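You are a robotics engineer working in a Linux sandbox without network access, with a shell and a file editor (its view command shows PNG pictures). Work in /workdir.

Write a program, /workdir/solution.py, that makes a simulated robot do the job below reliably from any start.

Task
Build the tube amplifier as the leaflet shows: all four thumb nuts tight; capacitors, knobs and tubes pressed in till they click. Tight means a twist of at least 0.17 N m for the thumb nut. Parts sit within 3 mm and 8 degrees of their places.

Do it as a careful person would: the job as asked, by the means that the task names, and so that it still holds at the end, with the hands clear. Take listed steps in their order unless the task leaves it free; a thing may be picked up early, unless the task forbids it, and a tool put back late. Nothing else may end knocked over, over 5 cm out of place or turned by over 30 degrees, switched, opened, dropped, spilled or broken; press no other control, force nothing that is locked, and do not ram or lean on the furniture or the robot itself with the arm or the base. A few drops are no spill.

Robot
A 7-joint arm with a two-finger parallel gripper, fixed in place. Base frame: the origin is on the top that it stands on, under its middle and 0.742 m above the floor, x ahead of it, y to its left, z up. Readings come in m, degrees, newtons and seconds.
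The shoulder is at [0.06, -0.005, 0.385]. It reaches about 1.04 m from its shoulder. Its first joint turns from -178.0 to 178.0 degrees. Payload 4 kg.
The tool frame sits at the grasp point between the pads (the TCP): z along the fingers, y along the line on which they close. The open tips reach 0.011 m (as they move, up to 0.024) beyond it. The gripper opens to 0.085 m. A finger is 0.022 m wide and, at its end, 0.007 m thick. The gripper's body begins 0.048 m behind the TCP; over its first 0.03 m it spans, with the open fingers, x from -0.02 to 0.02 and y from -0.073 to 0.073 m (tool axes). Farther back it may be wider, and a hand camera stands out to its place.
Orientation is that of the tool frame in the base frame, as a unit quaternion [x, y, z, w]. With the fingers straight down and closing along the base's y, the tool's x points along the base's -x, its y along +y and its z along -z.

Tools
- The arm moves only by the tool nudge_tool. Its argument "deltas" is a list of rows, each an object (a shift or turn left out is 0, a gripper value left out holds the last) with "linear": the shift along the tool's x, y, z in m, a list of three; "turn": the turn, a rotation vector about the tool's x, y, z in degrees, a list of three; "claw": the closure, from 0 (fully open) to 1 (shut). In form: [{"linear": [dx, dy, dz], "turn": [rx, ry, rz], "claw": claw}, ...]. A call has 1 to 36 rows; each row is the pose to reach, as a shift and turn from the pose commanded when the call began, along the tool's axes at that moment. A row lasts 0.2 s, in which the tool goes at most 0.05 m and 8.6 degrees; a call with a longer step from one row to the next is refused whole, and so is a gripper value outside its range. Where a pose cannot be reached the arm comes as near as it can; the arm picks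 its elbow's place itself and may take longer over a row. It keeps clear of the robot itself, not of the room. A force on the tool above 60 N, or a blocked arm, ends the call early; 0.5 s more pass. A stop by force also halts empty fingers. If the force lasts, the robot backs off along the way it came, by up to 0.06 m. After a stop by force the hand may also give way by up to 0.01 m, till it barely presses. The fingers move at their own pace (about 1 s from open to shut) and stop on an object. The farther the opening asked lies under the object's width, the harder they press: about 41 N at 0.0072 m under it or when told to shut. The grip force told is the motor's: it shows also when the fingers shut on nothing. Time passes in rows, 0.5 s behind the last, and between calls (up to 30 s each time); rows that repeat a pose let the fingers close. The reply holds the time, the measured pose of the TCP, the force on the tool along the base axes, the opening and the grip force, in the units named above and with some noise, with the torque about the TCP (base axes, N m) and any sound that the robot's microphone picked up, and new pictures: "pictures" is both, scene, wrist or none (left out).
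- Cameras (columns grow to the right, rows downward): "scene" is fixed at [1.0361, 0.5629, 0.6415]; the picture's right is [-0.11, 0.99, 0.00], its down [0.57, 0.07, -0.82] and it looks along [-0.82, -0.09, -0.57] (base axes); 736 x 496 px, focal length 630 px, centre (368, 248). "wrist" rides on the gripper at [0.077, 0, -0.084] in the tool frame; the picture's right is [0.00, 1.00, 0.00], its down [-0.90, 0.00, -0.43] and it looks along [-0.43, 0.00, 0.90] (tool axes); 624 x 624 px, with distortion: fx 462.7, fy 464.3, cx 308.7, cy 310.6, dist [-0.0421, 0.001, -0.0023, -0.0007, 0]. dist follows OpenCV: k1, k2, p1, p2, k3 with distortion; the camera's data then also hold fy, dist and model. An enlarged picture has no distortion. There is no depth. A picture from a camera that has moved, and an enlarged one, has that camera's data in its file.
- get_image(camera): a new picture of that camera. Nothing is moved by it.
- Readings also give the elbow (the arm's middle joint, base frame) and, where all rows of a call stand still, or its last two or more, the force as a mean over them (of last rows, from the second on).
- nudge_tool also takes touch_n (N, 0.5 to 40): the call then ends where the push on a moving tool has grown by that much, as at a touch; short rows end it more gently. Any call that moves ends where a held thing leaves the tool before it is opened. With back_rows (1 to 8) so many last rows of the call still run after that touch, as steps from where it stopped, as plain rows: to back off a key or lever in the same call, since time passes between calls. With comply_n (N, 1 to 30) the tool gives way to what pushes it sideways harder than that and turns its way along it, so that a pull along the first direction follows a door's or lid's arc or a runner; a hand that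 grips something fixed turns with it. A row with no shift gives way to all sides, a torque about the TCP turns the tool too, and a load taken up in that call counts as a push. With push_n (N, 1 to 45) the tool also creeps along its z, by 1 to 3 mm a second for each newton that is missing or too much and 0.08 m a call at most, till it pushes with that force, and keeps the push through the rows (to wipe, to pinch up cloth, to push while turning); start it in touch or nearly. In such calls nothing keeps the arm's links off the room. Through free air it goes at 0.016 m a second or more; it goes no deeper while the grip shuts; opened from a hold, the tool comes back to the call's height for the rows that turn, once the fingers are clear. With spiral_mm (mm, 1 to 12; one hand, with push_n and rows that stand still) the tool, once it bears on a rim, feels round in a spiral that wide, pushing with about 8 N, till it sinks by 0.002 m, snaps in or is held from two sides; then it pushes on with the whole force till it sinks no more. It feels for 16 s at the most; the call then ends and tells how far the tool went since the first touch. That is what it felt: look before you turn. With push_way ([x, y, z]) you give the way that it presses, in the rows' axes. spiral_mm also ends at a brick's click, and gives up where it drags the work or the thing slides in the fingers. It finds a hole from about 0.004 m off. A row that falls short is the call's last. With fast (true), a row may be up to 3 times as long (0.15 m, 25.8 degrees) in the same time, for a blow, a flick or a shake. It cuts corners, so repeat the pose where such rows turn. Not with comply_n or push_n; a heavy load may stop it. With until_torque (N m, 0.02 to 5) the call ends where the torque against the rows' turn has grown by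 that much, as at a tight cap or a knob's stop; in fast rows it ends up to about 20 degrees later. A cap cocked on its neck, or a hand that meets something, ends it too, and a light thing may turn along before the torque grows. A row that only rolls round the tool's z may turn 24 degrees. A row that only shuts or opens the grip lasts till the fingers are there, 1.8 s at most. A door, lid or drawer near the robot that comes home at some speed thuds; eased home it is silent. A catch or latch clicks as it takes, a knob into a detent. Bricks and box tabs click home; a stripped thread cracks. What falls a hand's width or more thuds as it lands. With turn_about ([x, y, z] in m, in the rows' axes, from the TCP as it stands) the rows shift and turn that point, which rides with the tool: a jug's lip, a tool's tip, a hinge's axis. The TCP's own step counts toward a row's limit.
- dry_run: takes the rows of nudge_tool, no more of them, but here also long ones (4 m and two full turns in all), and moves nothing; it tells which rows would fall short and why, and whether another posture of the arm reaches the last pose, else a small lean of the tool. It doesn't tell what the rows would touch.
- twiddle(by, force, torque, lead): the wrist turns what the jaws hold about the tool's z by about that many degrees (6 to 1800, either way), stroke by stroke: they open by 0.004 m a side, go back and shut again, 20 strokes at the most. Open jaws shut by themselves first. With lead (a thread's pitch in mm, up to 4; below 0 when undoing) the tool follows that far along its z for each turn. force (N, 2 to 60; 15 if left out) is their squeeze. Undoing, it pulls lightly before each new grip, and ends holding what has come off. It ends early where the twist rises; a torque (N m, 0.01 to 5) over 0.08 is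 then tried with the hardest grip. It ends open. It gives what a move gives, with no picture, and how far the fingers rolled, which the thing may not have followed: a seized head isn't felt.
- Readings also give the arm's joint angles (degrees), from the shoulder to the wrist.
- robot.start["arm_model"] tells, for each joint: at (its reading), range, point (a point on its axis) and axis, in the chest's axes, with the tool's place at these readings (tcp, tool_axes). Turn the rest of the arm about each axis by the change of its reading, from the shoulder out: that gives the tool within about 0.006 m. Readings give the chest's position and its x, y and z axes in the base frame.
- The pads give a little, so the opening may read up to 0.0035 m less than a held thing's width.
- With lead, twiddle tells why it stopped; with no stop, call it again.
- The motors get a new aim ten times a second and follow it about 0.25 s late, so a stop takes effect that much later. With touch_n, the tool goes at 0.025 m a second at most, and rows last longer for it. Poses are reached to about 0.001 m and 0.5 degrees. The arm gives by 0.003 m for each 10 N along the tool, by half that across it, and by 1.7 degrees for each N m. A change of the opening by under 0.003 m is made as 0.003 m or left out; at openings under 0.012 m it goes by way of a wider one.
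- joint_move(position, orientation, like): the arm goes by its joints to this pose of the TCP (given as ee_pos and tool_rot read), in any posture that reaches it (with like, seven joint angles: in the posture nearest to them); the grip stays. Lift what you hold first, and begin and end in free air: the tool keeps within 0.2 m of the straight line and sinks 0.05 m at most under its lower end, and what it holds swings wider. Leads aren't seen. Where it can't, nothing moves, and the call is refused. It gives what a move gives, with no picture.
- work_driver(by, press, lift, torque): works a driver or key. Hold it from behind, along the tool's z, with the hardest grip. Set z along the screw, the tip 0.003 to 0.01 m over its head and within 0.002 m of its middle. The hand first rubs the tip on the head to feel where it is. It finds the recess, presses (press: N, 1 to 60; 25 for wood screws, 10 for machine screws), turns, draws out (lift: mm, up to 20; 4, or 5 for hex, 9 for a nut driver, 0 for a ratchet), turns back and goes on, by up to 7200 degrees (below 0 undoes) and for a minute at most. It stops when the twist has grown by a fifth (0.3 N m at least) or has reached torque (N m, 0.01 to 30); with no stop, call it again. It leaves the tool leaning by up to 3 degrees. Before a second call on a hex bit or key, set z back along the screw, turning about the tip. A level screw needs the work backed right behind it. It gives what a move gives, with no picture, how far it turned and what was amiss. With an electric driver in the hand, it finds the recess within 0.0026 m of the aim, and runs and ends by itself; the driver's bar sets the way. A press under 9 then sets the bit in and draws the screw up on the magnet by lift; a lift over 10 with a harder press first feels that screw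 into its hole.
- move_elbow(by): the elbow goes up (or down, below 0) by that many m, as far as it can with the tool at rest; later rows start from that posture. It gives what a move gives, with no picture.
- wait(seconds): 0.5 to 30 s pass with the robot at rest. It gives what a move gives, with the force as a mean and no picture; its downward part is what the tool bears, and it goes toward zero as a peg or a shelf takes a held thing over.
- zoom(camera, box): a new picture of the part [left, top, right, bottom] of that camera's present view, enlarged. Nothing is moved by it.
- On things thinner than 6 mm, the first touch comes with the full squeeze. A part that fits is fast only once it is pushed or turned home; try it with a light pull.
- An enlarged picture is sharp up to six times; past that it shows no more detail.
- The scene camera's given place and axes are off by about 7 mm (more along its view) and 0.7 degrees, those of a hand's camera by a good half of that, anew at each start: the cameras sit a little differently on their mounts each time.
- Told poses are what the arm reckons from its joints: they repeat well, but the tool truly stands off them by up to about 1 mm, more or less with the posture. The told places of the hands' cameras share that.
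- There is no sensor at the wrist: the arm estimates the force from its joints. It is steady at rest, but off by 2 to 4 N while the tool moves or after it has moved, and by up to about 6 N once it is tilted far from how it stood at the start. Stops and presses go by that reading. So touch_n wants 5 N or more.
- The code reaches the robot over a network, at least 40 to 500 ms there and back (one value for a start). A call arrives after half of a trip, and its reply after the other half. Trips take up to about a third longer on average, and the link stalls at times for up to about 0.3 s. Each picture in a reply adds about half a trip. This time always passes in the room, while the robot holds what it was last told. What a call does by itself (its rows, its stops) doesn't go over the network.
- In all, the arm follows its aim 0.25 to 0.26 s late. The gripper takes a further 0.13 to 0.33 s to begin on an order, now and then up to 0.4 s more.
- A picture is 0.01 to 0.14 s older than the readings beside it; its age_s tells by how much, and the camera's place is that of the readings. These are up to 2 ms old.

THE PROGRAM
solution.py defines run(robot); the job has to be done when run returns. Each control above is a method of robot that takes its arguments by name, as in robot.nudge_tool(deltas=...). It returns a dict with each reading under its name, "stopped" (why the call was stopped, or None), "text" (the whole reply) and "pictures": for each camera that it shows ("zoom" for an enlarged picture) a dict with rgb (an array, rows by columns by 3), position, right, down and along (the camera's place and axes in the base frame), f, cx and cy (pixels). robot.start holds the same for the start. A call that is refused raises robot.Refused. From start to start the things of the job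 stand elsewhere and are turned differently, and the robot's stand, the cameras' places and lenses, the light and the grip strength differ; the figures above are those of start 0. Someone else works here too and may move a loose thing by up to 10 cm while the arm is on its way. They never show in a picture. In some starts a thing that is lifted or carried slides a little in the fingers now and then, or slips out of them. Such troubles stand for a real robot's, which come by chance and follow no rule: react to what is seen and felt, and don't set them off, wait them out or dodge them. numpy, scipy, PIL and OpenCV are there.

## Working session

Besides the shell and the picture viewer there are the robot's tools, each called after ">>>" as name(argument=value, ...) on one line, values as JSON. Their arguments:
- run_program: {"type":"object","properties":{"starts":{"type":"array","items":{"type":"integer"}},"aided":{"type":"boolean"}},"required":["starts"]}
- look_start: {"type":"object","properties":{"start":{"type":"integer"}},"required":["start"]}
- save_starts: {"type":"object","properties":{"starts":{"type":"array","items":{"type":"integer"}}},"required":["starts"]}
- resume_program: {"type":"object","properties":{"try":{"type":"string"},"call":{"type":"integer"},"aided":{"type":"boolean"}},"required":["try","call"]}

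Start 0 reads:
time: 0.0
ee_pos: [0.4862, 0.211, 0.3409]
tool_rot: [0.0, 1.0, 0.0, 0.0]
ft_force: [0.0, 0.0, 0.0]
ft_torque: [0.0, 0.0, 0.0]
finger_gap: 0.0851
finger_force: 0.1
joint angles: [4.5, 30.0, -34.7, 84.5, 17.5, 71.0, 138.7]
elbow: [0.267, 0.0099, 0.7511]
chest position: [-0.0001, -0.0001, 0.3846]
chest axes: [[1.0, 0.0, 0.0], [0.0, 1.0, 0.0], [0.0, 0.0, 1.0]]
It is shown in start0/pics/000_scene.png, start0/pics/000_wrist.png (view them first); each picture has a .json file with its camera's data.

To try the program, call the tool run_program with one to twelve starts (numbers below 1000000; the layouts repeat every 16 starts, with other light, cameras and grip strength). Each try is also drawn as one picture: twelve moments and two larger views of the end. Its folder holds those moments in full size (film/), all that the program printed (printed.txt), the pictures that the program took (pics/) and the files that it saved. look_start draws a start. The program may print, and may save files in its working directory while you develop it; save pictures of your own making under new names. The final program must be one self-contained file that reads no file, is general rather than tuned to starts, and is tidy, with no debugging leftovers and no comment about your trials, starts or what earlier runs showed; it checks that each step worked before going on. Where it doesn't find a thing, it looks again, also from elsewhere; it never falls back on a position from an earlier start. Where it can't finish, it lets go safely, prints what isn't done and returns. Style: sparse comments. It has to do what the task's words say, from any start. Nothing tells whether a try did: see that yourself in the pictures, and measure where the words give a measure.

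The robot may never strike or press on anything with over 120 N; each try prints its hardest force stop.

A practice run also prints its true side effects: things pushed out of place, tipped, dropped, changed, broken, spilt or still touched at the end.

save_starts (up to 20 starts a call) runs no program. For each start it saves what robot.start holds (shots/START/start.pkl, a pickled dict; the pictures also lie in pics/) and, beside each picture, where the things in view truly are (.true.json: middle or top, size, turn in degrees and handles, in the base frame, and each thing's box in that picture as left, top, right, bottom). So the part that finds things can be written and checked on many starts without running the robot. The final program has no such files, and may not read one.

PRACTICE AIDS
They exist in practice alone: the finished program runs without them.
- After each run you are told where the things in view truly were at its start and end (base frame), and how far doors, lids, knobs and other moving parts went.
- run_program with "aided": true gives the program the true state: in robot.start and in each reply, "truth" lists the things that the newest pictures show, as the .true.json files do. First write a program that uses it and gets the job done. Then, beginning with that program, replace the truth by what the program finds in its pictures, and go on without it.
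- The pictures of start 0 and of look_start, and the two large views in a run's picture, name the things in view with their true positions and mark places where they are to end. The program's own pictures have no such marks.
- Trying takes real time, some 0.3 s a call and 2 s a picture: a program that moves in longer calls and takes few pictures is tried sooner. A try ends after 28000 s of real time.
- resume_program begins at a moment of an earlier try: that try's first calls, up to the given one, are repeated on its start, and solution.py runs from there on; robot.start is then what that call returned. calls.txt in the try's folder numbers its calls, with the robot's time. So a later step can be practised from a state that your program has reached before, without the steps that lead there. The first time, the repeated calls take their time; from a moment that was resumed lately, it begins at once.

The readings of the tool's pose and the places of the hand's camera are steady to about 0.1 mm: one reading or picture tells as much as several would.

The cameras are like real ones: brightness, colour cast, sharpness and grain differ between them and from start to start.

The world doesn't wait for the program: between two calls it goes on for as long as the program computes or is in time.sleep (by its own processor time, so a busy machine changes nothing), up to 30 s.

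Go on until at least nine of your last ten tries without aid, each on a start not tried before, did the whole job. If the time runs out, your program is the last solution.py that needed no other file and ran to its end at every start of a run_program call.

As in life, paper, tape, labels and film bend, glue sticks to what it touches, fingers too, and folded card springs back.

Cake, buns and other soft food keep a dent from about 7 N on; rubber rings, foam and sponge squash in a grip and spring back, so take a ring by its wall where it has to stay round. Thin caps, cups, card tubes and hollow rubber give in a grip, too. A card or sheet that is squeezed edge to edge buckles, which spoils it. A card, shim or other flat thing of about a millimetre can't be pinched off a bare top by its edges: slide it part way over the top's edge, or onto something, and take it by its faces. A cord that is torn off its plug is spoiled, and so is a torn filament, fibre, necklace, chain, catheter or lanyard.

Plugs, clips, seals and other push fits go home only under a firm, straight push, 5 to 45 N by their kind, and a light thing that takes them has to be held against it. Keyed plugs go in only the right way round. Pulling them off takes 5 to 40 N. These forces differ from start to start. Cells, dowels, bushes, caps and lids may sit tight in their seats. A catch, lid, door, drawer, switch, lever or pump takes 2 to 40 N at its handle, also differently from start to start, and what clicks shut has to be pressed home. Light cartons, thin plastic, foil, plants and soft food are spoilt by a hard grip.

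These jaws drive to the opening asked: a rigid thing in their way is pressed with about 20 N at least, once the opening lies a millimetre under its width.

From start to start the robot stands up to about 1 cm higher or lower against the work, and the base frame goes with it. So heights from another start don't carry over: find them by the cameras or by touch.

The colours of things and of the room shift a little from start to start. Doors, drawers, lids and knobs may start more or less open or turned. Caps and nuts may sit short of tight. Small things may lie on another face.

```bash
cd /workdir; ls -laR . | head -50; cat start0/pics/*.json; nproc; free -g; python3 -c "import cv2, scipy, numpy; print(cv2.__version__, scipy.__version__, numpy.__version__)"
```

```text
.:
total 16
drwxr-xr-x  4 agent agent 4096 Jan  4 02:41 .
drwxr-xr-x 22 root  root  4096 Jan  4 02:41 ..
drwxr-xr-x  2 agent agent 4096 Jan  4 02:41 pics
drwxr-xr-x  3 agent agent 4096 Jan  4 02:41 start0

./pics:
total 8
drwxr-xr-x 2 agent agent 4096 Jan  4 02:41 .
drwxr-xr-x 4 agent agent 4096 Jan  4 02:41 ..

./start0:
total 12
drwxr-xr-x 3 agent agent 4096 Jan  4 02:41 .
drwxr-xr-x 4 agent agent 4096 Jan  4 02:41 ..
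drwxr-xr-x 2 agent agent 4096 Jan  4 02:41 pics

./start0/pics:
total 1140
drwxr-xr-x 2 agent agent   4096 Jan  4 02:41 .
drwxr-xr-x 3 agent agent   4096 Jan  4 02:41 ..
-rw-r--r-- 1 agent agent    194 Jan  1  1970 000_scene.json
-rw-r--r-- 1 agent agent 665917 Jan  1  1970 000_scene.png
-rw-r--r-- 1 agent agent    269 Jan  1  1970 000_wrist.json
-rw-r--r-- 1 agent agent 481329 Jan  1  1970 000_wrist.png
{"position": [1.0361, 0.5629, 0.6415], "right": [-0.114, 0.9935, 0.0], "down": [0.5664, 0.065, -0.8216], "along": [-0.8162, -0.0937, -0.5701], "f": 630.2, "cx": 368.0, "cy": 248.0, "age_s": 0.1}{"position": [0.4092, 0.2119, 0.4249], "right": [0.0007, 1.0, 0.0008], "down": [0.9029, -0.001, 0.43], "along": [0.43, 0.0004, -0.9029], "f": 462.7, "cx": 308.7, "cy": 310.6, "fy": 464.3, "dist": [-0.0421, 0.001, -0.0023, -0.0007, 0], "model": "radial", "age_s": 0.087}2
               total        used        free      shared  buff/cache   available
Mem:               3           0           3           0           0           3
Swap:              0           0           0
4.12.0 1.16.1 2.3.5
```

View /workdir/start0/pics/000_scene.png

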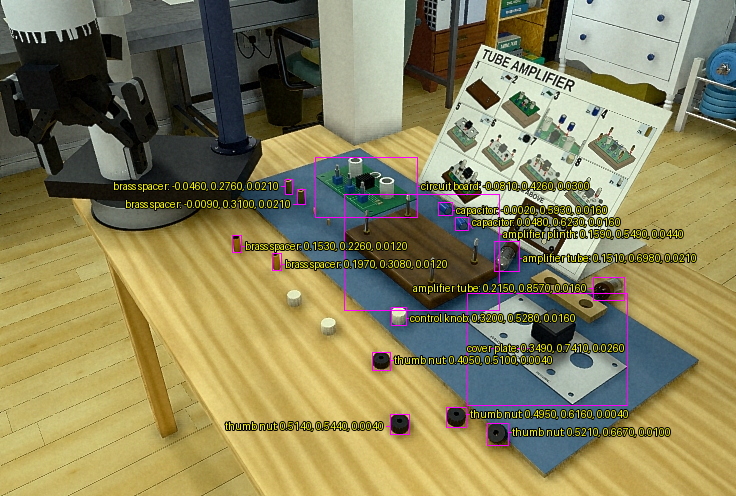

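View /workdir/start0/pics/000_wrist.png

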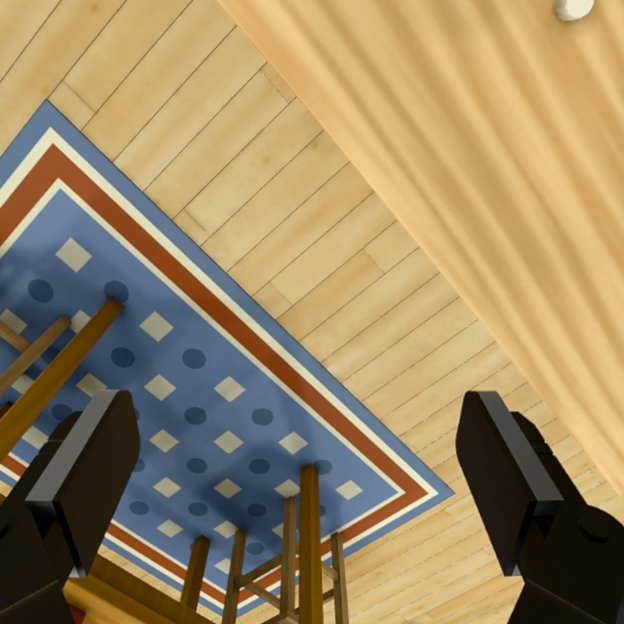

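>>> save_starts(starts=[0,1,2,3,4,5,6,7,8,9,10,11,12,13,14,15])

```text
shots/0: start.pkl, pics/000_scene.true.json, pics/000_wrist.true.json
shots/1: start.pkl, pics/000_scene.true.json, pics/000_wrist.true.json
shots/2: start.pkl, pics/000_scene.true.json, pics/000_wrist.true.json
shots/3: start.pkl, pics/000_scene.true.json, pics/000_wrist.true.json
shots/4: start.pkl, pics/000_scene.true.json, pics/000_wrist.true.json
shots/5: start.pkl, pics/000_scene.true.json, pics/000_wrist.true.json
shots/6: start.pkl, pics/000_scene.true.json, pics/000_wrist.true.json
shots/7: start.pkl, pics/000_scene.true.json, pics/000_wrist.true.json
shots/8: start.pkl, pics/000_scene.true.json, pics/000_wrist.true.json
shots/9: start.pkl, pics/000_scene.true.json, pics/000_wrist.true.json
shots/10: start.pkl, pics/000_scene.true.json, pics/000_wrist.true.json
shots/11: start.pkl, pics/000_scene.true.json, pics/000_wrist.true.json
shots/12: start.pkl, pics/000_scene.true.json, pics/000_wrist.true.json
shots/13: start.pkl, pics/000_scene.true.json, pics/000_wrist.true.json
shots/14: start.pkl, pics/000_scene.true.json, pics/000_wrist.true.json
shots/15: start.pkl, pics/000_scene.true.json, pics/000_wrist.true.json
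```

```bash
cd /workdir; ls -R shots/0; python3 -c "
import json,pickle
d=json.load(open('shots/0/pics/000_scene.true.json'))
print(type(d))
for x in (d if isinstance(d,list) else d.items()): print(x)
s=pickle.load(open('shots/0/start.pkl','rb'))
for k,v in s.items():
    if k!='pictures': print(k,v)
for k,v in s['pictures'].items():
    print(k,{a:(b if a!='rgb' else b.shape) for a,b in v.items()})
"
```

```text
shots/0:
pics
start.pkl

shots/0/pics:
000_scene.json
000_scene.png
000_scene.true.json
000_wrist.json
000_wrist.png
000_wrist.true.json
<class 'dict'>
('time_s', 0.0)
('things', [{'name': 'amplifier plinth', 'centre': [0.159, 0.549, 0.044], 'size': [0.24, 0.15, 0.074], 'yaw': 42.0, 'tilt': 0, 'foot_top_z': [0.007, 0.081], 'box': [344, 194, 499, 310]}, {'name': 'circuit board', 'centre': [-0.081, 0.426, 0.03], 'size': [0.2, 0.115, 0.046], 'yaw': 42.0, 'tilt': 0, 'foot_top_z': [0.007, 0.053], 'box': [315, 157, 417, 217]}, {'name': 'cover plate', 'centre': [0.349, 0.741, 0.026], 'size': [0.2, 0.115, 0.037], 'yaw': 42.0, 'tilt': 0, 'foot_top_z': [0.007, 0.044], 'box': [467, 293, 627, 405]}, {'name': 'brass spacer', 'centre': [-0.046, 0.276, 0.021], 'size': [0.013, 0.013, 0.028], 'yaw': 42.0, 'tilt': 0, 'foot_top_z': [0.007, 0.035], 'box': [285, 179, 292, 194]}, {'name': 'brass spacer', 'centre': [-0.009, 0.31, 0.021], 'size': [0.013, 0.013, 0.028], 'yaw': 42.0, 'tilt': 0, 'foot_top_z': [0.007, 0.035], 'box': [297, 189, 305, 204]}, {'name': 'brass spacer', 'centre': [0.197, 0.308, 0.012], 'size': [0.013, 0.013, 0.028], 'yaw': -108.0, 'tilt': 0, 'foot_top_z': [-0.002, 0.026], 'box': [272, 253, 281, 270]}, {'name': 'brass spacer', 'centre': [0.153, 0.226, 0.012], 'size': [0.013, 0.013, 0.028], 'yaw': -61.0, 'tilt': 0, 'foot_top_z': [-0.002, 0.026], 'box': [232, 235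, 241, 252]}, {'name': 'capacitor', 'centre': [-0.002, 0.593, 0.016], 'size': [0.018, 0.018, 0.022], 'yaw': -54.0, 'tilt': 90, 'foot_top_z': [0.006, 0.026], 'box': [438, 202, 452, 215]}, {'name': 'capacitor', 'centre': [0.048, 0.623, 0.016], 'size': [0.018, 0.018, 0.022], 'yaw': -66.0, 'tilt': 90, 'foot_top_z': [0.006, 0.026], 'box': [455, 217, 468, 230]}, {'name': 'thumb nut', 'centre': [0.405, 0.51, 0.004], 'size': [0.025, 0.024, 0.012], 'yaw': -61.0, 'tilt': 0, 'foot_top_z': [-0.002, 0.01], 'box': [372, 352, 390, 370]}, {'name': 'thumb nut', 'centre': [0.495, 0.616, 0.004], 'size': [0.025, 0.024, 0.012], 'yaw': -53.0, 'tilt': 0, 'foot_top_z': [-0.002, 0.01], 'box': [446, 407, 466, 427]}, {'name': 'thumb nut', 'centre': [0.521, 0.667, 0.01], 'size': [0.025, 0.024, 0.012], 'yaw': 87.0, 'tilt': 35, 'foot_top_z': [-0.005, 0.025], 'box': [487, 423, 508, 445]}, {'name': 'thumb nut', 'centre': [0.514, 0.544, 0.004], 'size': [0.025, 0.024, 0.012], 'yaw': 43.0, 'tilt': 0, 'foot_top_z': [-0.002, 0.01], 'box': [390, 414, 409, 434]}, {'name': 'amplifier tube', 'centre': [0.151, 0.698, 0.021], 'size': [0.028, 0.028, 0.07], 'yaw': -103.0, 'tilt': 92, 'foot_top_z': [0.003, 0.039], 'box': [494, 241, 519, 271]}, {'name': 'amplifier tube', 'centre': [0.215, 0.857, 0.016], 'size': [0.028, 0.028, 0.07], 'yaw': 74.0, 'tilt': 104, 'foot_top_z': [-0.011, 0.043], 'box': [593, 277, 624, 300]}, {'name': 'control knob', 'centre': [0.32, 0.528, 0.016], 'size': [0.023, 0.023, 0.017], 'yaw': 32.0, 'tilt': 0, 'foot_top_z': [0.007, 0.024], 'box': [391, 307, 406, 325]}])
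stopped None
text time: 0.0
ee_pos: [0.4862, 0.211, 0.3409]
tool_rot: [0.0, 1.0, 0.0, 0.0]
ft_force: [0.0, 0.0, 0.0]
ft_torque: [0.0, 0.0, 0.0]
finger_gap: 0.0851
finger_force: 0.1
joint angles: [4.5, 30.0, -34.7, 84.5, 17.5, 71.0, 138.7]
elbow: [0.267, 0.0099, 0.7511]
chest position: [-0.0001, -0.0001, 0.3846]
chest axes: [[1.0, 0.0, 0.0], [0.0, 1.0, 0.0], [0.0, 0.0, 1.0]]
time 0.0
ee_pos [0.4862, 0.211, 0.3409]
tool_rot [0.0, 1.0, 0.0, 0.0]
ft_force [0.0, 0.0, 0.0]
ft_torque [0.0, 0.0, 0.0]
finger_gap 0.0851
finger_force 0.1
joint angles [4.5, 30.0, -34.7, 84.5, 17.5, 71.0, 138.7]
elbow [0.267, 0.0099, 0.7511]
chest position [-0.0001, -0.0001, 0.3846]
chest axes [[1.0, 0.0, 0.0], [0.0, 1.0, 0.0], [0.0, 0.0, 1.0]]
arm_model {'at': [4.45, 30.0, -34.75, 84.48, 17.54, 70.99, 138.69], 'range': [[-175.0, 175.0], [-126.0, 126.0], [-175.0, 175.0], [2.0, 145.0], [-175.0, 175.0], [-117.0, 117.0], [-175.0, 175.0]], 'point': [[0.06, 0.0, -0.1283], [0.0604, -0.0054, 0.0], [0.1658, -0.0036, 0.1822], [0.2671, 0.0096, 0.3662], [0.4116, 0.1447, 0.3002], [0.4867, 0.211, 0.2657], [0.4865, 0.2111, 0.0982]], 'axis': [[0.0, 0.0, 1.0], [-0.0776, 0.997, 0.0], [-0.4985, -0.0388, -0.866], [-0.5559, 0.7809, 0.285], [-0.71, -0.6243, 0.3257], [-0.6603, 0.751, 0.0001], [0.0, -0.0001, 1.0]], 'slides': [False, False, False, False, False, False, False], 'tcp': [0.4865, 0.2111, -0.0438], 'tool_axes': [[-1.0, -0.0002, 0.0], [-0.0002, 1.0, 0.0001], [0.0, 0.0001, -1.0]]}
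scene {'position': array([1.0361, 0.5629, 0.6415]), 'right': array([-0.114 ,  0.9935,  0.    ]), 'down': array([ 0.5664,  0.065 , -0.8216]), 'along': array([-0.8162, -0.0937, -0.5701]), 'f': 630.2, 'cx': 368.0, 'cy': 248.0, 'age_s': 0.1, 'rgb': (496, 736, 3)}
wrist {'position': array([0.4092, 0.2119, 0.4249]), 'right': array([7.e-04, 1.e+00, 8.e-04]), 'down': array([ 0.9029, -0.001 ,  0.43  ]), 'along': array([ 4.300e-01,  4.000e-04, -9.029e-01]), 'f': 462.7, 'cx': 308.7, 'cy': 310.6, 'fy': 464.3, 'dist': array([-0.0421,  0.001 , -0.0023, -0.0007,  0.    ]), 'model': 'radial', 'age_s': 0.087, 'rgb': (624, 624, 3)}
```

```bash
cd /workdir; mkdir -p dev; python3 -c "
import pickle,cv2,numpy as np
for g in range(4):
    ims=[pickle.load(open(f'shots/{i}/start.pkl','rb'))['pictures']['scene']['rgb'] for i in range(4*g,4*g+4)]
    m=np.vstack([np.hstack(ims[:2]),np.hstack(ims[2:])])
    cv2.imwrite(f'dev/m{g}.png',m[...,::-1])
"
```

```text
(no output)
```

View /workdir/dev/m0.png

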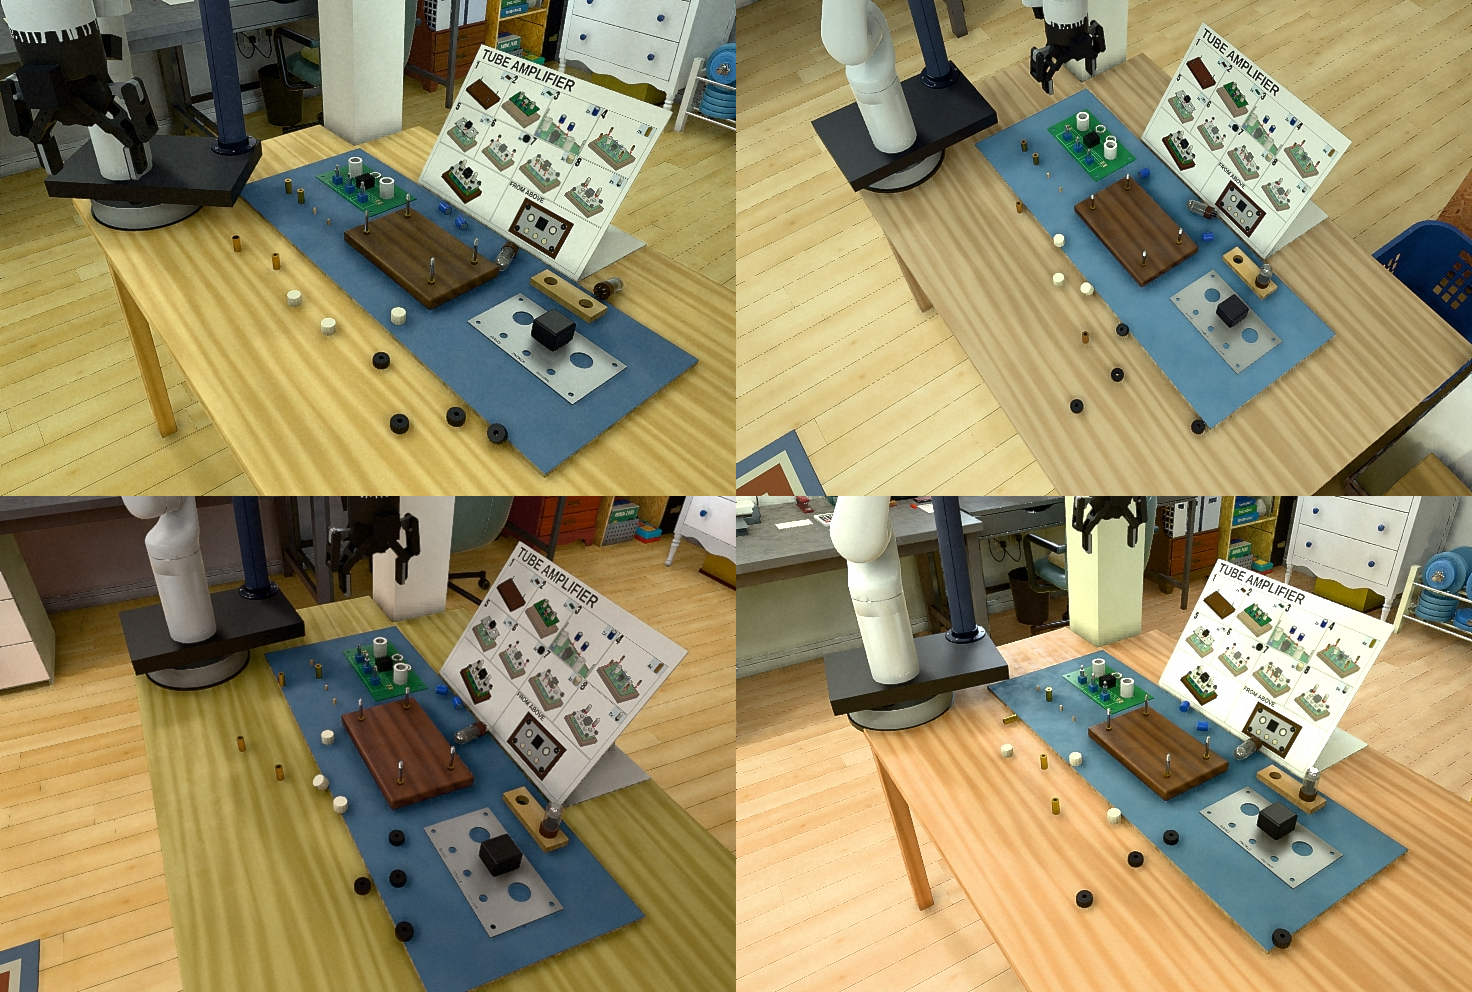

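View /workdir/dev/m1.png

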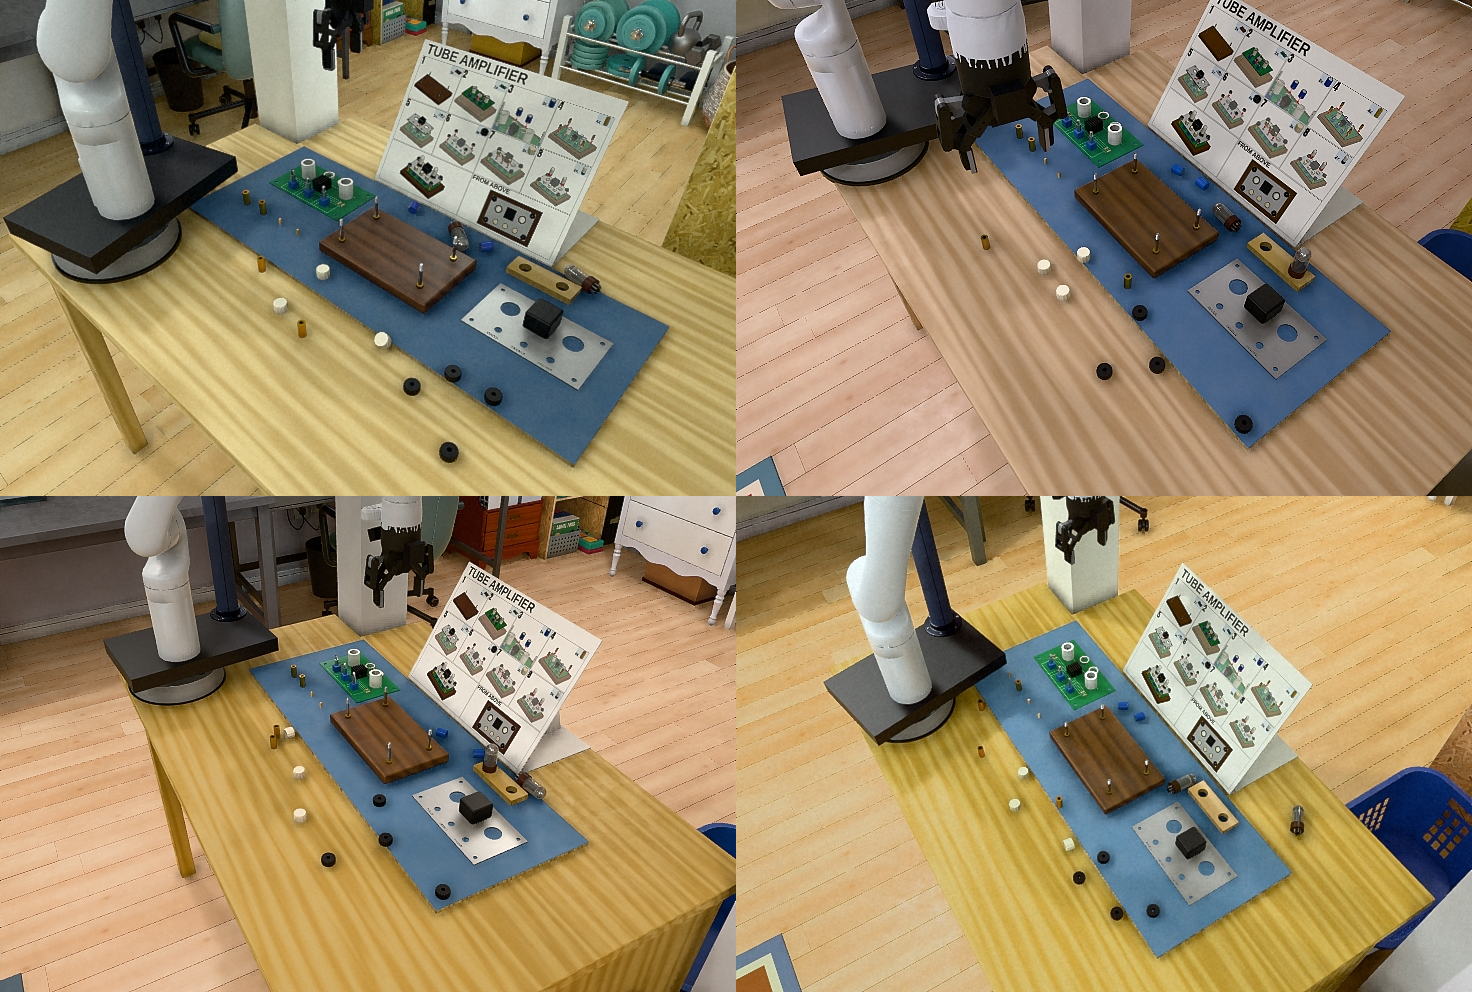

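View /workdir/dev/m2.png

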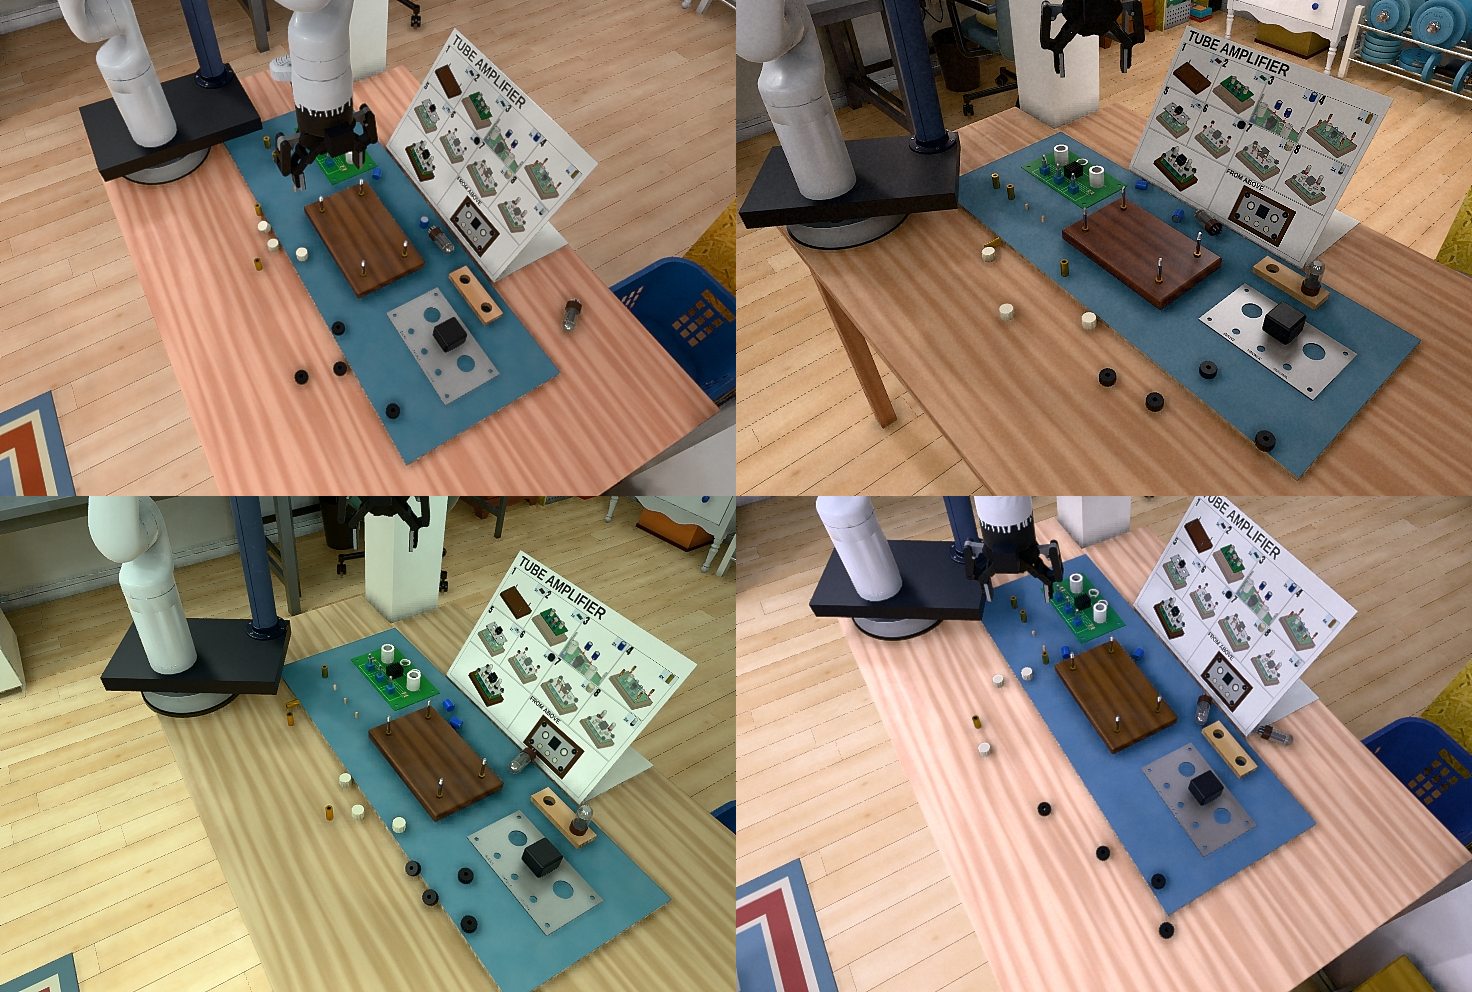

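View /workdir/dev/m3.png

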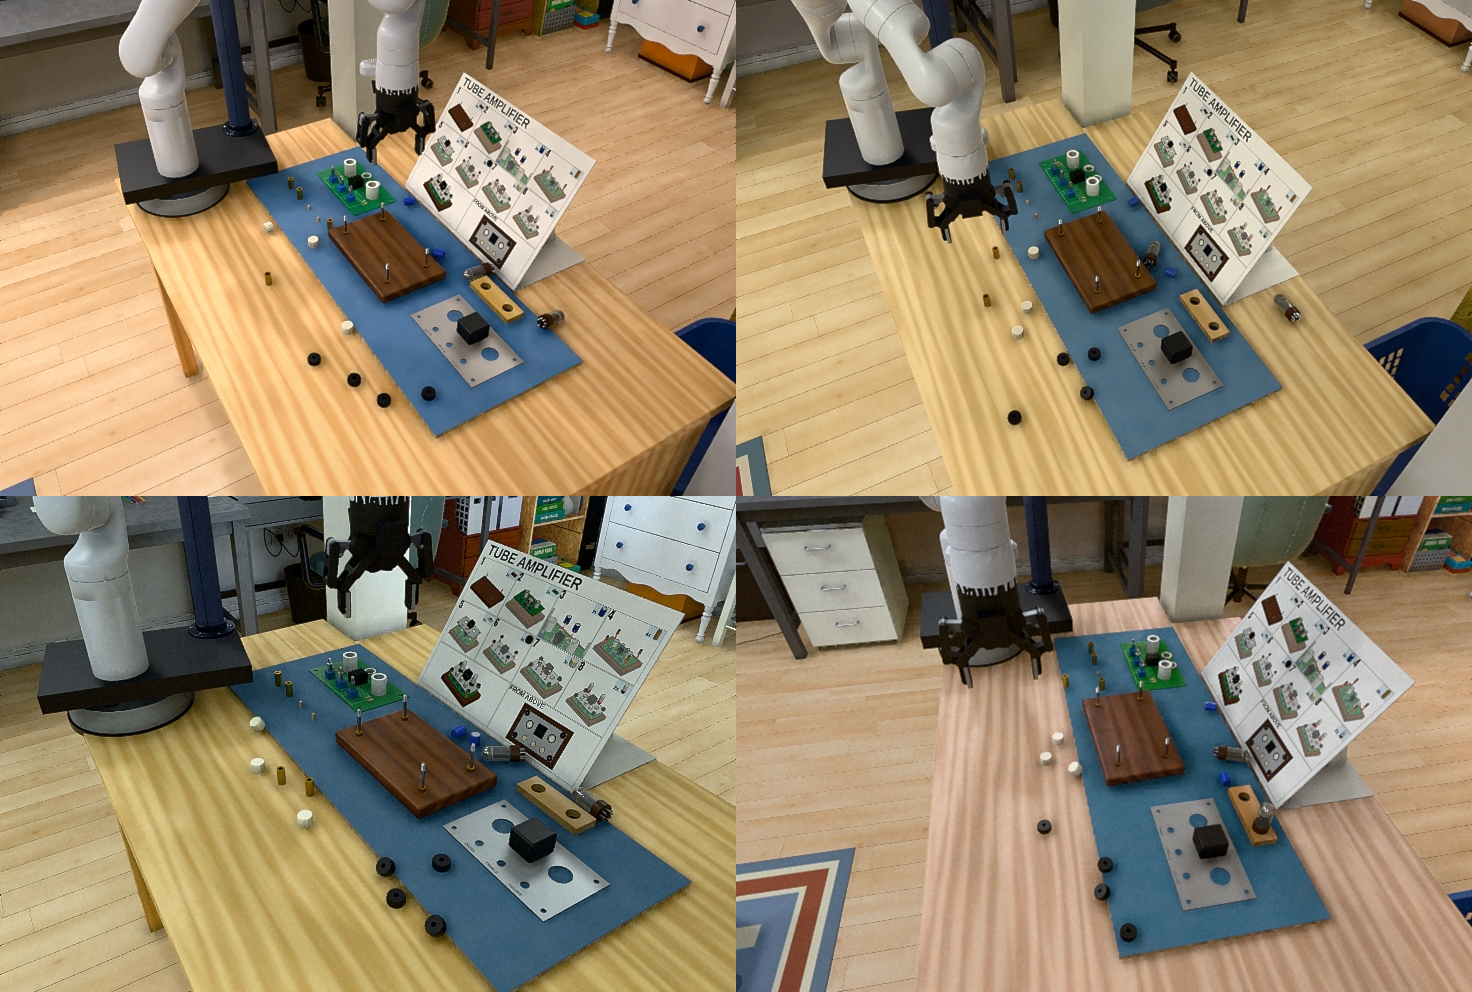

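```bash
cd /workdir; cat > dev/tab.py <<'E'
import json,pickle,numpy as np,sys
for i in map(int,sys.argv[1:]):
    d=json.load(open(f'shots/{i}/pics/000_scene.true.json'))['things']
    s=pickle.load(open(f'shots/{i}/start.pkl','rb'))
    p=[t for t in d if 'plinth' in t['name']][0]
    a=np.radians(p['yaw']); R=np.array([[np.cos(a),np.sin(a)],[-np.sin(a),np.cos(a)]])
    c=np.array(p['centre'][:2]); z0=p['foot_top_z'][0]
    print('== ',i,'plinth',p['centre'],p['yaw'],'z0',z0,'robot',np.round(R@(np.array([.06,0])-c)*1000),'ee',s['ee_pos'])
    out={}
    for t in d:
        if t is p: continue
        q=R@(np.array(t['centre'][:2])-c)*1000
        out.setdefault(t['name'].split()[-1],[]).append(f"({q[0]:.0f},{q[1]:.0f},{(t['centre'][2]-z0)*1000:.0f}"+(f" t{t['tilt']}" if t['tilt'] else '')+(f" y{(t['yaw']-p['yaw']+180)%360-180:.0f}" if t['tilt']>50 or t['name'].split()[-1] in('board','plate') else '')+")")
    print('   ',' '.join(k+''.join(v) for k,v in out.items()))
E
python3 dev/tab.py $(seq 0 15)
cat > solution.py <<'E'
import numpy as np, cv2
def run(robot):
    r=robot.zoom(camera='scene', box=[420,35,700,300])
    for b in ([465,55,585,145],[530,85,650,175],[580,105,700,195],[430,105,550,195],[500,145,630,245],[430,150,530,225],[480,190,600,285]):
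        r=robot.zoom(camera='scene', box=b)
    print(r['text'])
    print({k:(v if k!='rgb' else v.shape) for k,v in r['pictures']['zoom'].items()})
    print(dir(robot))
E
```

```text
==  0 plinth [0.159, 0.549, 0.044] 42.0 z0 0.007 robot [-441. -342.] ee [0.4862, 0.211, 0.3409]
    board(-261,69,23 y0) plate(270,16,19 y0) spacer(-335,-66,14)(-285,-65,14)(-133,-205,5)(-221,-236,5) capacitor(-90,140,9 t90 y-96)(-33,129,9 t90 y-108) nut(157,-194,-3)(295,-175,-3)(348,-155,3 t35)(260,-241,-3) tube(94,116,14 t92 y-145)(248,191,9 t104 y32) knob(106,-123,9)
==  1 plinth [0.504, 0.316, 0.037] 0.0 z0 0.0 robot [-444. -316.] ee [0.3249, 0.2845, 0.3142]
    board(-261,68,23 y0) plate(269,17,19 y0) spacer(-335,-68,14)(-285,-67,14)(-196,-167,5)(145,-228,5) capacitor(-113,111,9 t90 y-88)(103,113,9 t90 y60) nut(172,-159,2 t26)(404,-162,-3)(246,-317,-3)(240,-221,-3) tube(42,147,14 t92 y-156)(254,127,38) knob(-70,-146,9)
==  2 plinth [0.475, 0.267, 0.042] -3.0 z0 0.005 robot [-400. -288.] ee [0.377, 0.2554, 0.2909]
    board(-260,69,23 y0) plate(271,15,18 y0) spacer(-286,-144,14)(-284,-66,14)(-129,-263,5)(-31,-218,5) capacitor(-84,154,9 t90 y-13)(-135,146,9 t90 y-129) nut(176,-90,6)(231,-167,-3)(323,-143,6)(243,-117,6) tube(8,131,13 t92 y-81)(255,126,37) knob(-83,-114,8)
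==  3 plinth [0.413, 0.408, 0.046] 10.0 z0 0.009 robot [-418. -341.] ee [0.1449, 0.4364, 0.3283]
    board(-261,68,23 y0) plate(269,17,18 y0) spacer(-270,-171,-3 t90 y-1)(-285,-67,14)(24,-234,5)(-94,-189,5) capacitor(-11,130,9 t90 y-44)(-88,150,9 t90 y34) nut(192,-122,6)(191,-191,-3)(419,-122,6)(210,-297,-3) tube(98,145,13 t92 y9)(254,126,38) knob(-171,-227,-1)
==  4 plinth [0.48, 0.198, 0.039] -13.0 z0 0.002 robot [-365. -287.] ee [0.2843, 0.3525, 0.2863]
    board(-260,69,23 y0) plate(270,17,19 y0) spacer(-335,-67,14)(-284,-67,14)(-165,-170,5)(1,-226,5) capacitor(-72,138,9 t90 y112)(101,133,9 t90 y-122) nut(192,-191,-3)(289,-133,6)(293,-238,-3)(225,-138,6) tube(48,121,14 t92 y-39)(270,165,14 t92 y165) knob(108,-159,4 t32)
==  5 plinth [0.421, 0.419, 0.039] 12.0 z0 0.002 robot [-440. -335.] ee [0.5162, 0.1686, 0.3381]
    board(-260,72,23 y0) plate(270,14,19 y0) spacer(-335,-63,14)(-285,-63,14)(-122,-264,5)(102,-118,14) capacitor(-55,130,9 t90 y16)(2,143,9 t90 y-177) nut(158,-137,6)(391,-135,6)(204,-242,-3)(244,-170,-3) tube(95,117,13 t92 y174)(255,124,38) knob(-16,-208,0)
==  6 plinth [0.493, 0.274, 0.044] -5.0 z0 0.007 robot [-407. -311.] ee [0.4194, 0.3461, 0.2913]
    board(-261,68,23 y0) plate(270,17,19 y0) spacer(-334,-68,14)(-284,-68,14)(-106,-212,5)(-137,-192,5) capacitor(35,114,9 t90 y-144)(130,140,9 t90 y-118) nut(158,-105,6)(241,-250,-3)(253,-145,6)(398,-120,6) tube(184,126,38)(262,167,13 t92 y7) knob(-125,-170,2 t90 y-176)
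==  7 plinth [0.447, 0.222, 0.041] -12.0 z0 0.004 robot [-332. -298.] ee [0.1725, 0.4261, 0.3064]
    board(-261,69,23 y0) plate(269,16,19 y0) spacer(-285,-166,5)(-286,-66,14)(-162,-223,5)(46,-141,14) capacitor(-60,127,9 t90 y170)(-107,112,9 t90 y145) nut(200,-128,6)(209,-189,-3)(344,-107,6)(309,-165,-3) tube(142,102,13 t92 y165)(335,255,4 t92 y44) knob(-3,-220,0)
==  8 plinth [0.452, 0.296, 0.045] 2.0 z0 0.008 robot [-402. -282.] ee [0.5154, 0.2104, 0.3236]
    board(-260,70,23 y0) plate(270,15,19 y0) spacer(-334,-65,14)(-285,-65,14)(-172,-157,5)(-44,-211,5) capacitor(-135,111,9 t90 y-131)(31,130,11) nut(156,-136,6)(223,-168,-3)(204,-234,-3)(336,-126,6) tube(87,135,14 t92 y-77)(343,258,5 t92 y37) knob(-22,-125,9)
==  9 plinth [0.222, 0.518, 0.045] 34.0 z0 0.009 robot [-424. -339.] ee [0.1472, 0.4524, 0.3203]
    board(-260,73,23 y0) plate(270,14,18 y0) spacer(-336,-62,14)(-286,-63,14)(-199,-168,-3 t90 y1)(-50,-127,14) capacitor(-134,143,9 t90 y-150)(-19,122,9 t90 y-67) nut(151,-218,-3)(224,-199,-3)(362,-144,6)(243,-111,6) tube(33,142,13 t92 y162)(256,123,37) knob(56,-167,-1)
==  10 plinth [0.23, 0.526, 0.037] 32.0 z0 0.0 robot [-423. -356.] ee [0.0606, 0.4243, 0.3593]
    board(-260,71,23 y0) plate(270,14,18 y0) spacer(-335,-64,14)(-292,-163,-3 t90 y-1)(10,-226,5)(-243,-189,5) capacitor(-61,99,9 t90 y-27)(-112,116,9 t90 y-143) nut(177,-157,3 t38)(231,-91,6)(233,-160,2 t28)(300,-135,6) tube(88,144,13 t92 y-76)(256,124,38) knob(31,-179,-1)
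==  11 plinth [0.262, 0.495, 0.04] 32.0 z0 0.003 robot [-434. -313.] ee [0.2653, 0.3347, 0.2763]
    board(-259,72,23 y0) plate(270,13,18 y0) spacer(-335,-63,14)(-286,-63,14)(-153,-77,14)(-81,-267,5) capacitor(-148,-30,9 t90 y-114)(-65,101,9 t90 y29) nut(150,-238,-3)(436,-168,-3)(366,-137,6)(274,-189,-3) tube(124,132,13 t92 y34)(243,222,4 t92 y-55) knob(-137,-128,8)
==  12 plinth [0.427, 0.361, 0.044] 9.0 z0 0.007 robot [-419. -299.] ee [0.4371, 0.3777, 0.2725]
    board(-260,72,23 y0) plate(270,15,19 y0) spacer(-335,-63,14)(-285,-63,14)(-144,-55,14)(-61,-240,5) capacitor(-137,146,9 t90 y166)(53,103,9 t90 y-58) nut(172,-250,-3)(313,-186,-3)(345,-116,6)(249,-210,-3) tube(144,137,14 t92 y-175)(318,179,10 t107 y49) knob(-116,-111,9)
==  13 plinth [0.412, 0.417, 0.039] 13.0 z0 0.002 robot [-437. -327.] ee [0.5127, 0.1793, 0.2541]
    board(-260,70,23 y0) plate(270,16,19 y0) spacer(-334,-65,14)(-285,-65,14)(-119,-185,5)(-4,-247,5) capacitor(96,122,9 t90 y28)(-127,153,9 t90 y-82) nut(187,-164,-3)(208,-110,6)(260,-291,-3)(275,-157,3 t32) tube(37,111,14 t92 y138)(275,286,5 t92 y88) knob(93,-220,0)
==  14 plinth [0.366, 0.422, 0.043] -167.0 z0 0.006 robot [393. 342.] ee [0.3545, 0.3665, 0.2811]
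    board(281,-67,23 y179) plate(-248,-4,19 y179) spacer(357,67,14)(307,69,14)(29,171,5)(78,194,5) capacitor(25,-117,9 t90 y-84)(-10,-123,11) nut(-174,164,3 t41)(-208,99,6)(-286,168,3 t33)(-220,179,-3) tube(-68,-132,13 t92 y55)(-233,-155,13 t92 y-4) knob(-29,208,0)
==  15 plinth [0.45, 0.268, 0.042] 0.0 z0 0.006 robot [-390. -268.] ee [0.5629, 0.04, 0.2824]
    board(-244,121,23 y-3) plate(283,42,18 y-3) spacer(-325,-10,14)(-275,-12,14)(-205,-95,14)(-175,-17,14) capacitor(-51,193,9 t90 y-111)(152,141,9 t90 y179) nut(177,-200,-3)(396,-109,6)(323,-131,3 t37)(280,-116,6) tube(98,177,13 t92 y69)(273,152,37) knob(17,-173,-1)
```

>>> run_program(starts=[14], aided=true)

```text
start 14: the program ran to its end; ended at 6 s after 8 calls; force stops 0; side effects: none; picture: runs/002_start14/film.png
truly, at the start (base frame, m): amplifier plinth middle [0.366, 0.422, 0.043], turned -167.0 degrees; circuit board middle [0.077, 0.424, 0.029], turned 12.0 degrees; cover plate middle [0.607, 0.482, 0.025], turned 12.0 degrees; brass spacer middle [0.033, 0.276, 0.02], turned 12.0 degrees; brass spacer middle [0.082, 0.286, 0.02], turned 12.0 degrees; brass spacer middle [0.376, 0.249, 0.011], turned 31.0 degrees; brass spacer middle [0.334, 0.215, 0.011], turned -10.0 degrees; capacitor middle [0.315, 0.53, 0.015], turned 109.0 degrees; capacitor middle [0.348, 0.544, 0.017], turned 12.0 degrees; thumb nut middle [0.572, 0.301, 0.009], turned -100.0 degrees; thumb nut middle [0.591, 0.372, 0.012], turned 12.0 degrees; thumb nut middle [0.682, 0.323, 0.009], turned -122.0 degrees; thumb nut middle [0.621, 0.297, 0.003], turned 94.0 degrees; amplifier tube middle [0.403, 0.566, 0.019], turned -112.0 degrees; amplifier tube middle [0.558, 0.625, 0.019], turned -171.0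 degrees; control knob middle [0.441, 0.226, 0.006], turned 140.0 degrees
truly, at the end (base frame, m): amplifier plinth middle [0.366, 0.422, 0.043], turned -167.0 degrees; circuit board middle [0.077, 0.424, 0.029], turned 12.0 degrees; cover plate middle [0.607, 0.482, 0.025], turned 12.0 degrees; brass spacer middle [0.033, 0.276, 0.02], turned 12.0 degrees; brass spacer middle [0.082, 0.286, 0.02], turned 12.0 degrees; brass spacer middle [0.376, 0.249, 0.011], turned 31.0 degrees; brass spacer middle [0.334, 0.215, 0.011], turned -10.0 degrees; capacitor middle [0.315, 0.53, 0.015], turned 109.0 degrees; capacitor middle [0.348, 0.544, 0.017], turned 12.0 degrees; thumb nut middle [0.572, 0.301, 0.009], turned -100.0 degrees; thumb nut middle [0.591, 0.372, 0.012], turned 12.0 degrees; thumb nut middle [0.682, 0.323, 0.009], turned -122.0 degrees; thumb nut middle [0.621, 0.297, 0.003], turned 94.0 degrees; amplifier tube middle [0.403, 0.566, 0.019], turned -112.0 degrees; amplifier tube middle [0.558, 0.625, 0.019], turned -171.0 degrees; control knob middle [0.441, 0.226, 0.006], turned 140.0 degrees
5.22 times; it has an f, cx and cy of its own
{'position': array([1.1259, 0.0881, 0.6055]), 'right': array([0.3361, 0.9418, 0.    ]), 'down': array([ 0.5173, -0.1846, -0.8356]), 'along': array([-0.787 ,  0.2809, -0.5493]), 'f': 3302.3, 'cx': -530.0, 'cy': 302.8, 'age_s': 0.065, 'rgb': (496, 736, 3)}
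['Refused', '__class__', '__copy__', '__deepcopy__', '__delattr__', '__dict__', '__dir__', '__doc__', '__eq__', '__firstlineno__', '__format__', '__ge__', '__getattr__', '__getattribute__', '__getstate__', '__gt__', '__hash__', '__init__', '__init_subclass__', '__le__', '__lt__', '__module__', '__ne__', '__new__', '__reduce__', '__reduce_ex__', '__repr__', '__setattr__', '__sizeof__', '__static_attributes__', '__str__', '__subclasshook__', '__weakref__', '_answer', '_n', 'start']
```

```bash
cd /workdir; ls runs/002_start14 runs/002_start14/*/; cat runs/002_start14/calls.txt; python3 -c "
import cv2,glob,numpy as np
f=sorted(glob.glob('runs/002_start14/pics/*zoom*.png'))
ims=[cv2.imread(x) for x in f]
print([i.shape for i in ims])
cv2.imwrite('dev/a.png',np.vstack([np.hstack(ims[0:2]),np.hstack(ims[2:4])]))
cv2.imwrite('dev/b.png',np.vstack([np.hstack(ims[4:6]),np.hstack(ims[6:8])]))
"
```

```text
runs/002_start14:
calls.txt
film
film.png
pics
printed.txt
solution.py

runs/002_start14/film/:
00_0s.png
01_0s.png
02_0s.png
03_5s.png
04_5s.png
05_5s.png
06_5s.png
07_5s.png
08_5s.png
09_6s.png
10_6s.png
11_6s.png

runs/002_start14/pics/:
000_scene.json
000_scene.png
000_wrist.json
000_wrist.png
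001_zoom.json
001_zoom.png
002_zoom.json
002_zoom.png
003_zoom.json
003_zoom.png
004_zoom.json
004_zoom.png
005_zoom.json
005_zoom.png
006_zoom.json
006_zoom.png
007_zoom.json
007_zoom.png
008_zoom.json
008_zoom.png
1 0.3 s zoom
2 1.0 s zoom
3 1.7 s zoom
4 2.5 s zoom
5 3.2 s zoom
6 3.9 s zoom
7 4.6 s zoom
8 5.5 s zoom
[(496, 736, 3), (496, 736, 3), (496, 736, 3), (496, 736, 3), (496, 736, 3), (496, 736, 3), (496, 736, 3), (496, 736, 3)]
```

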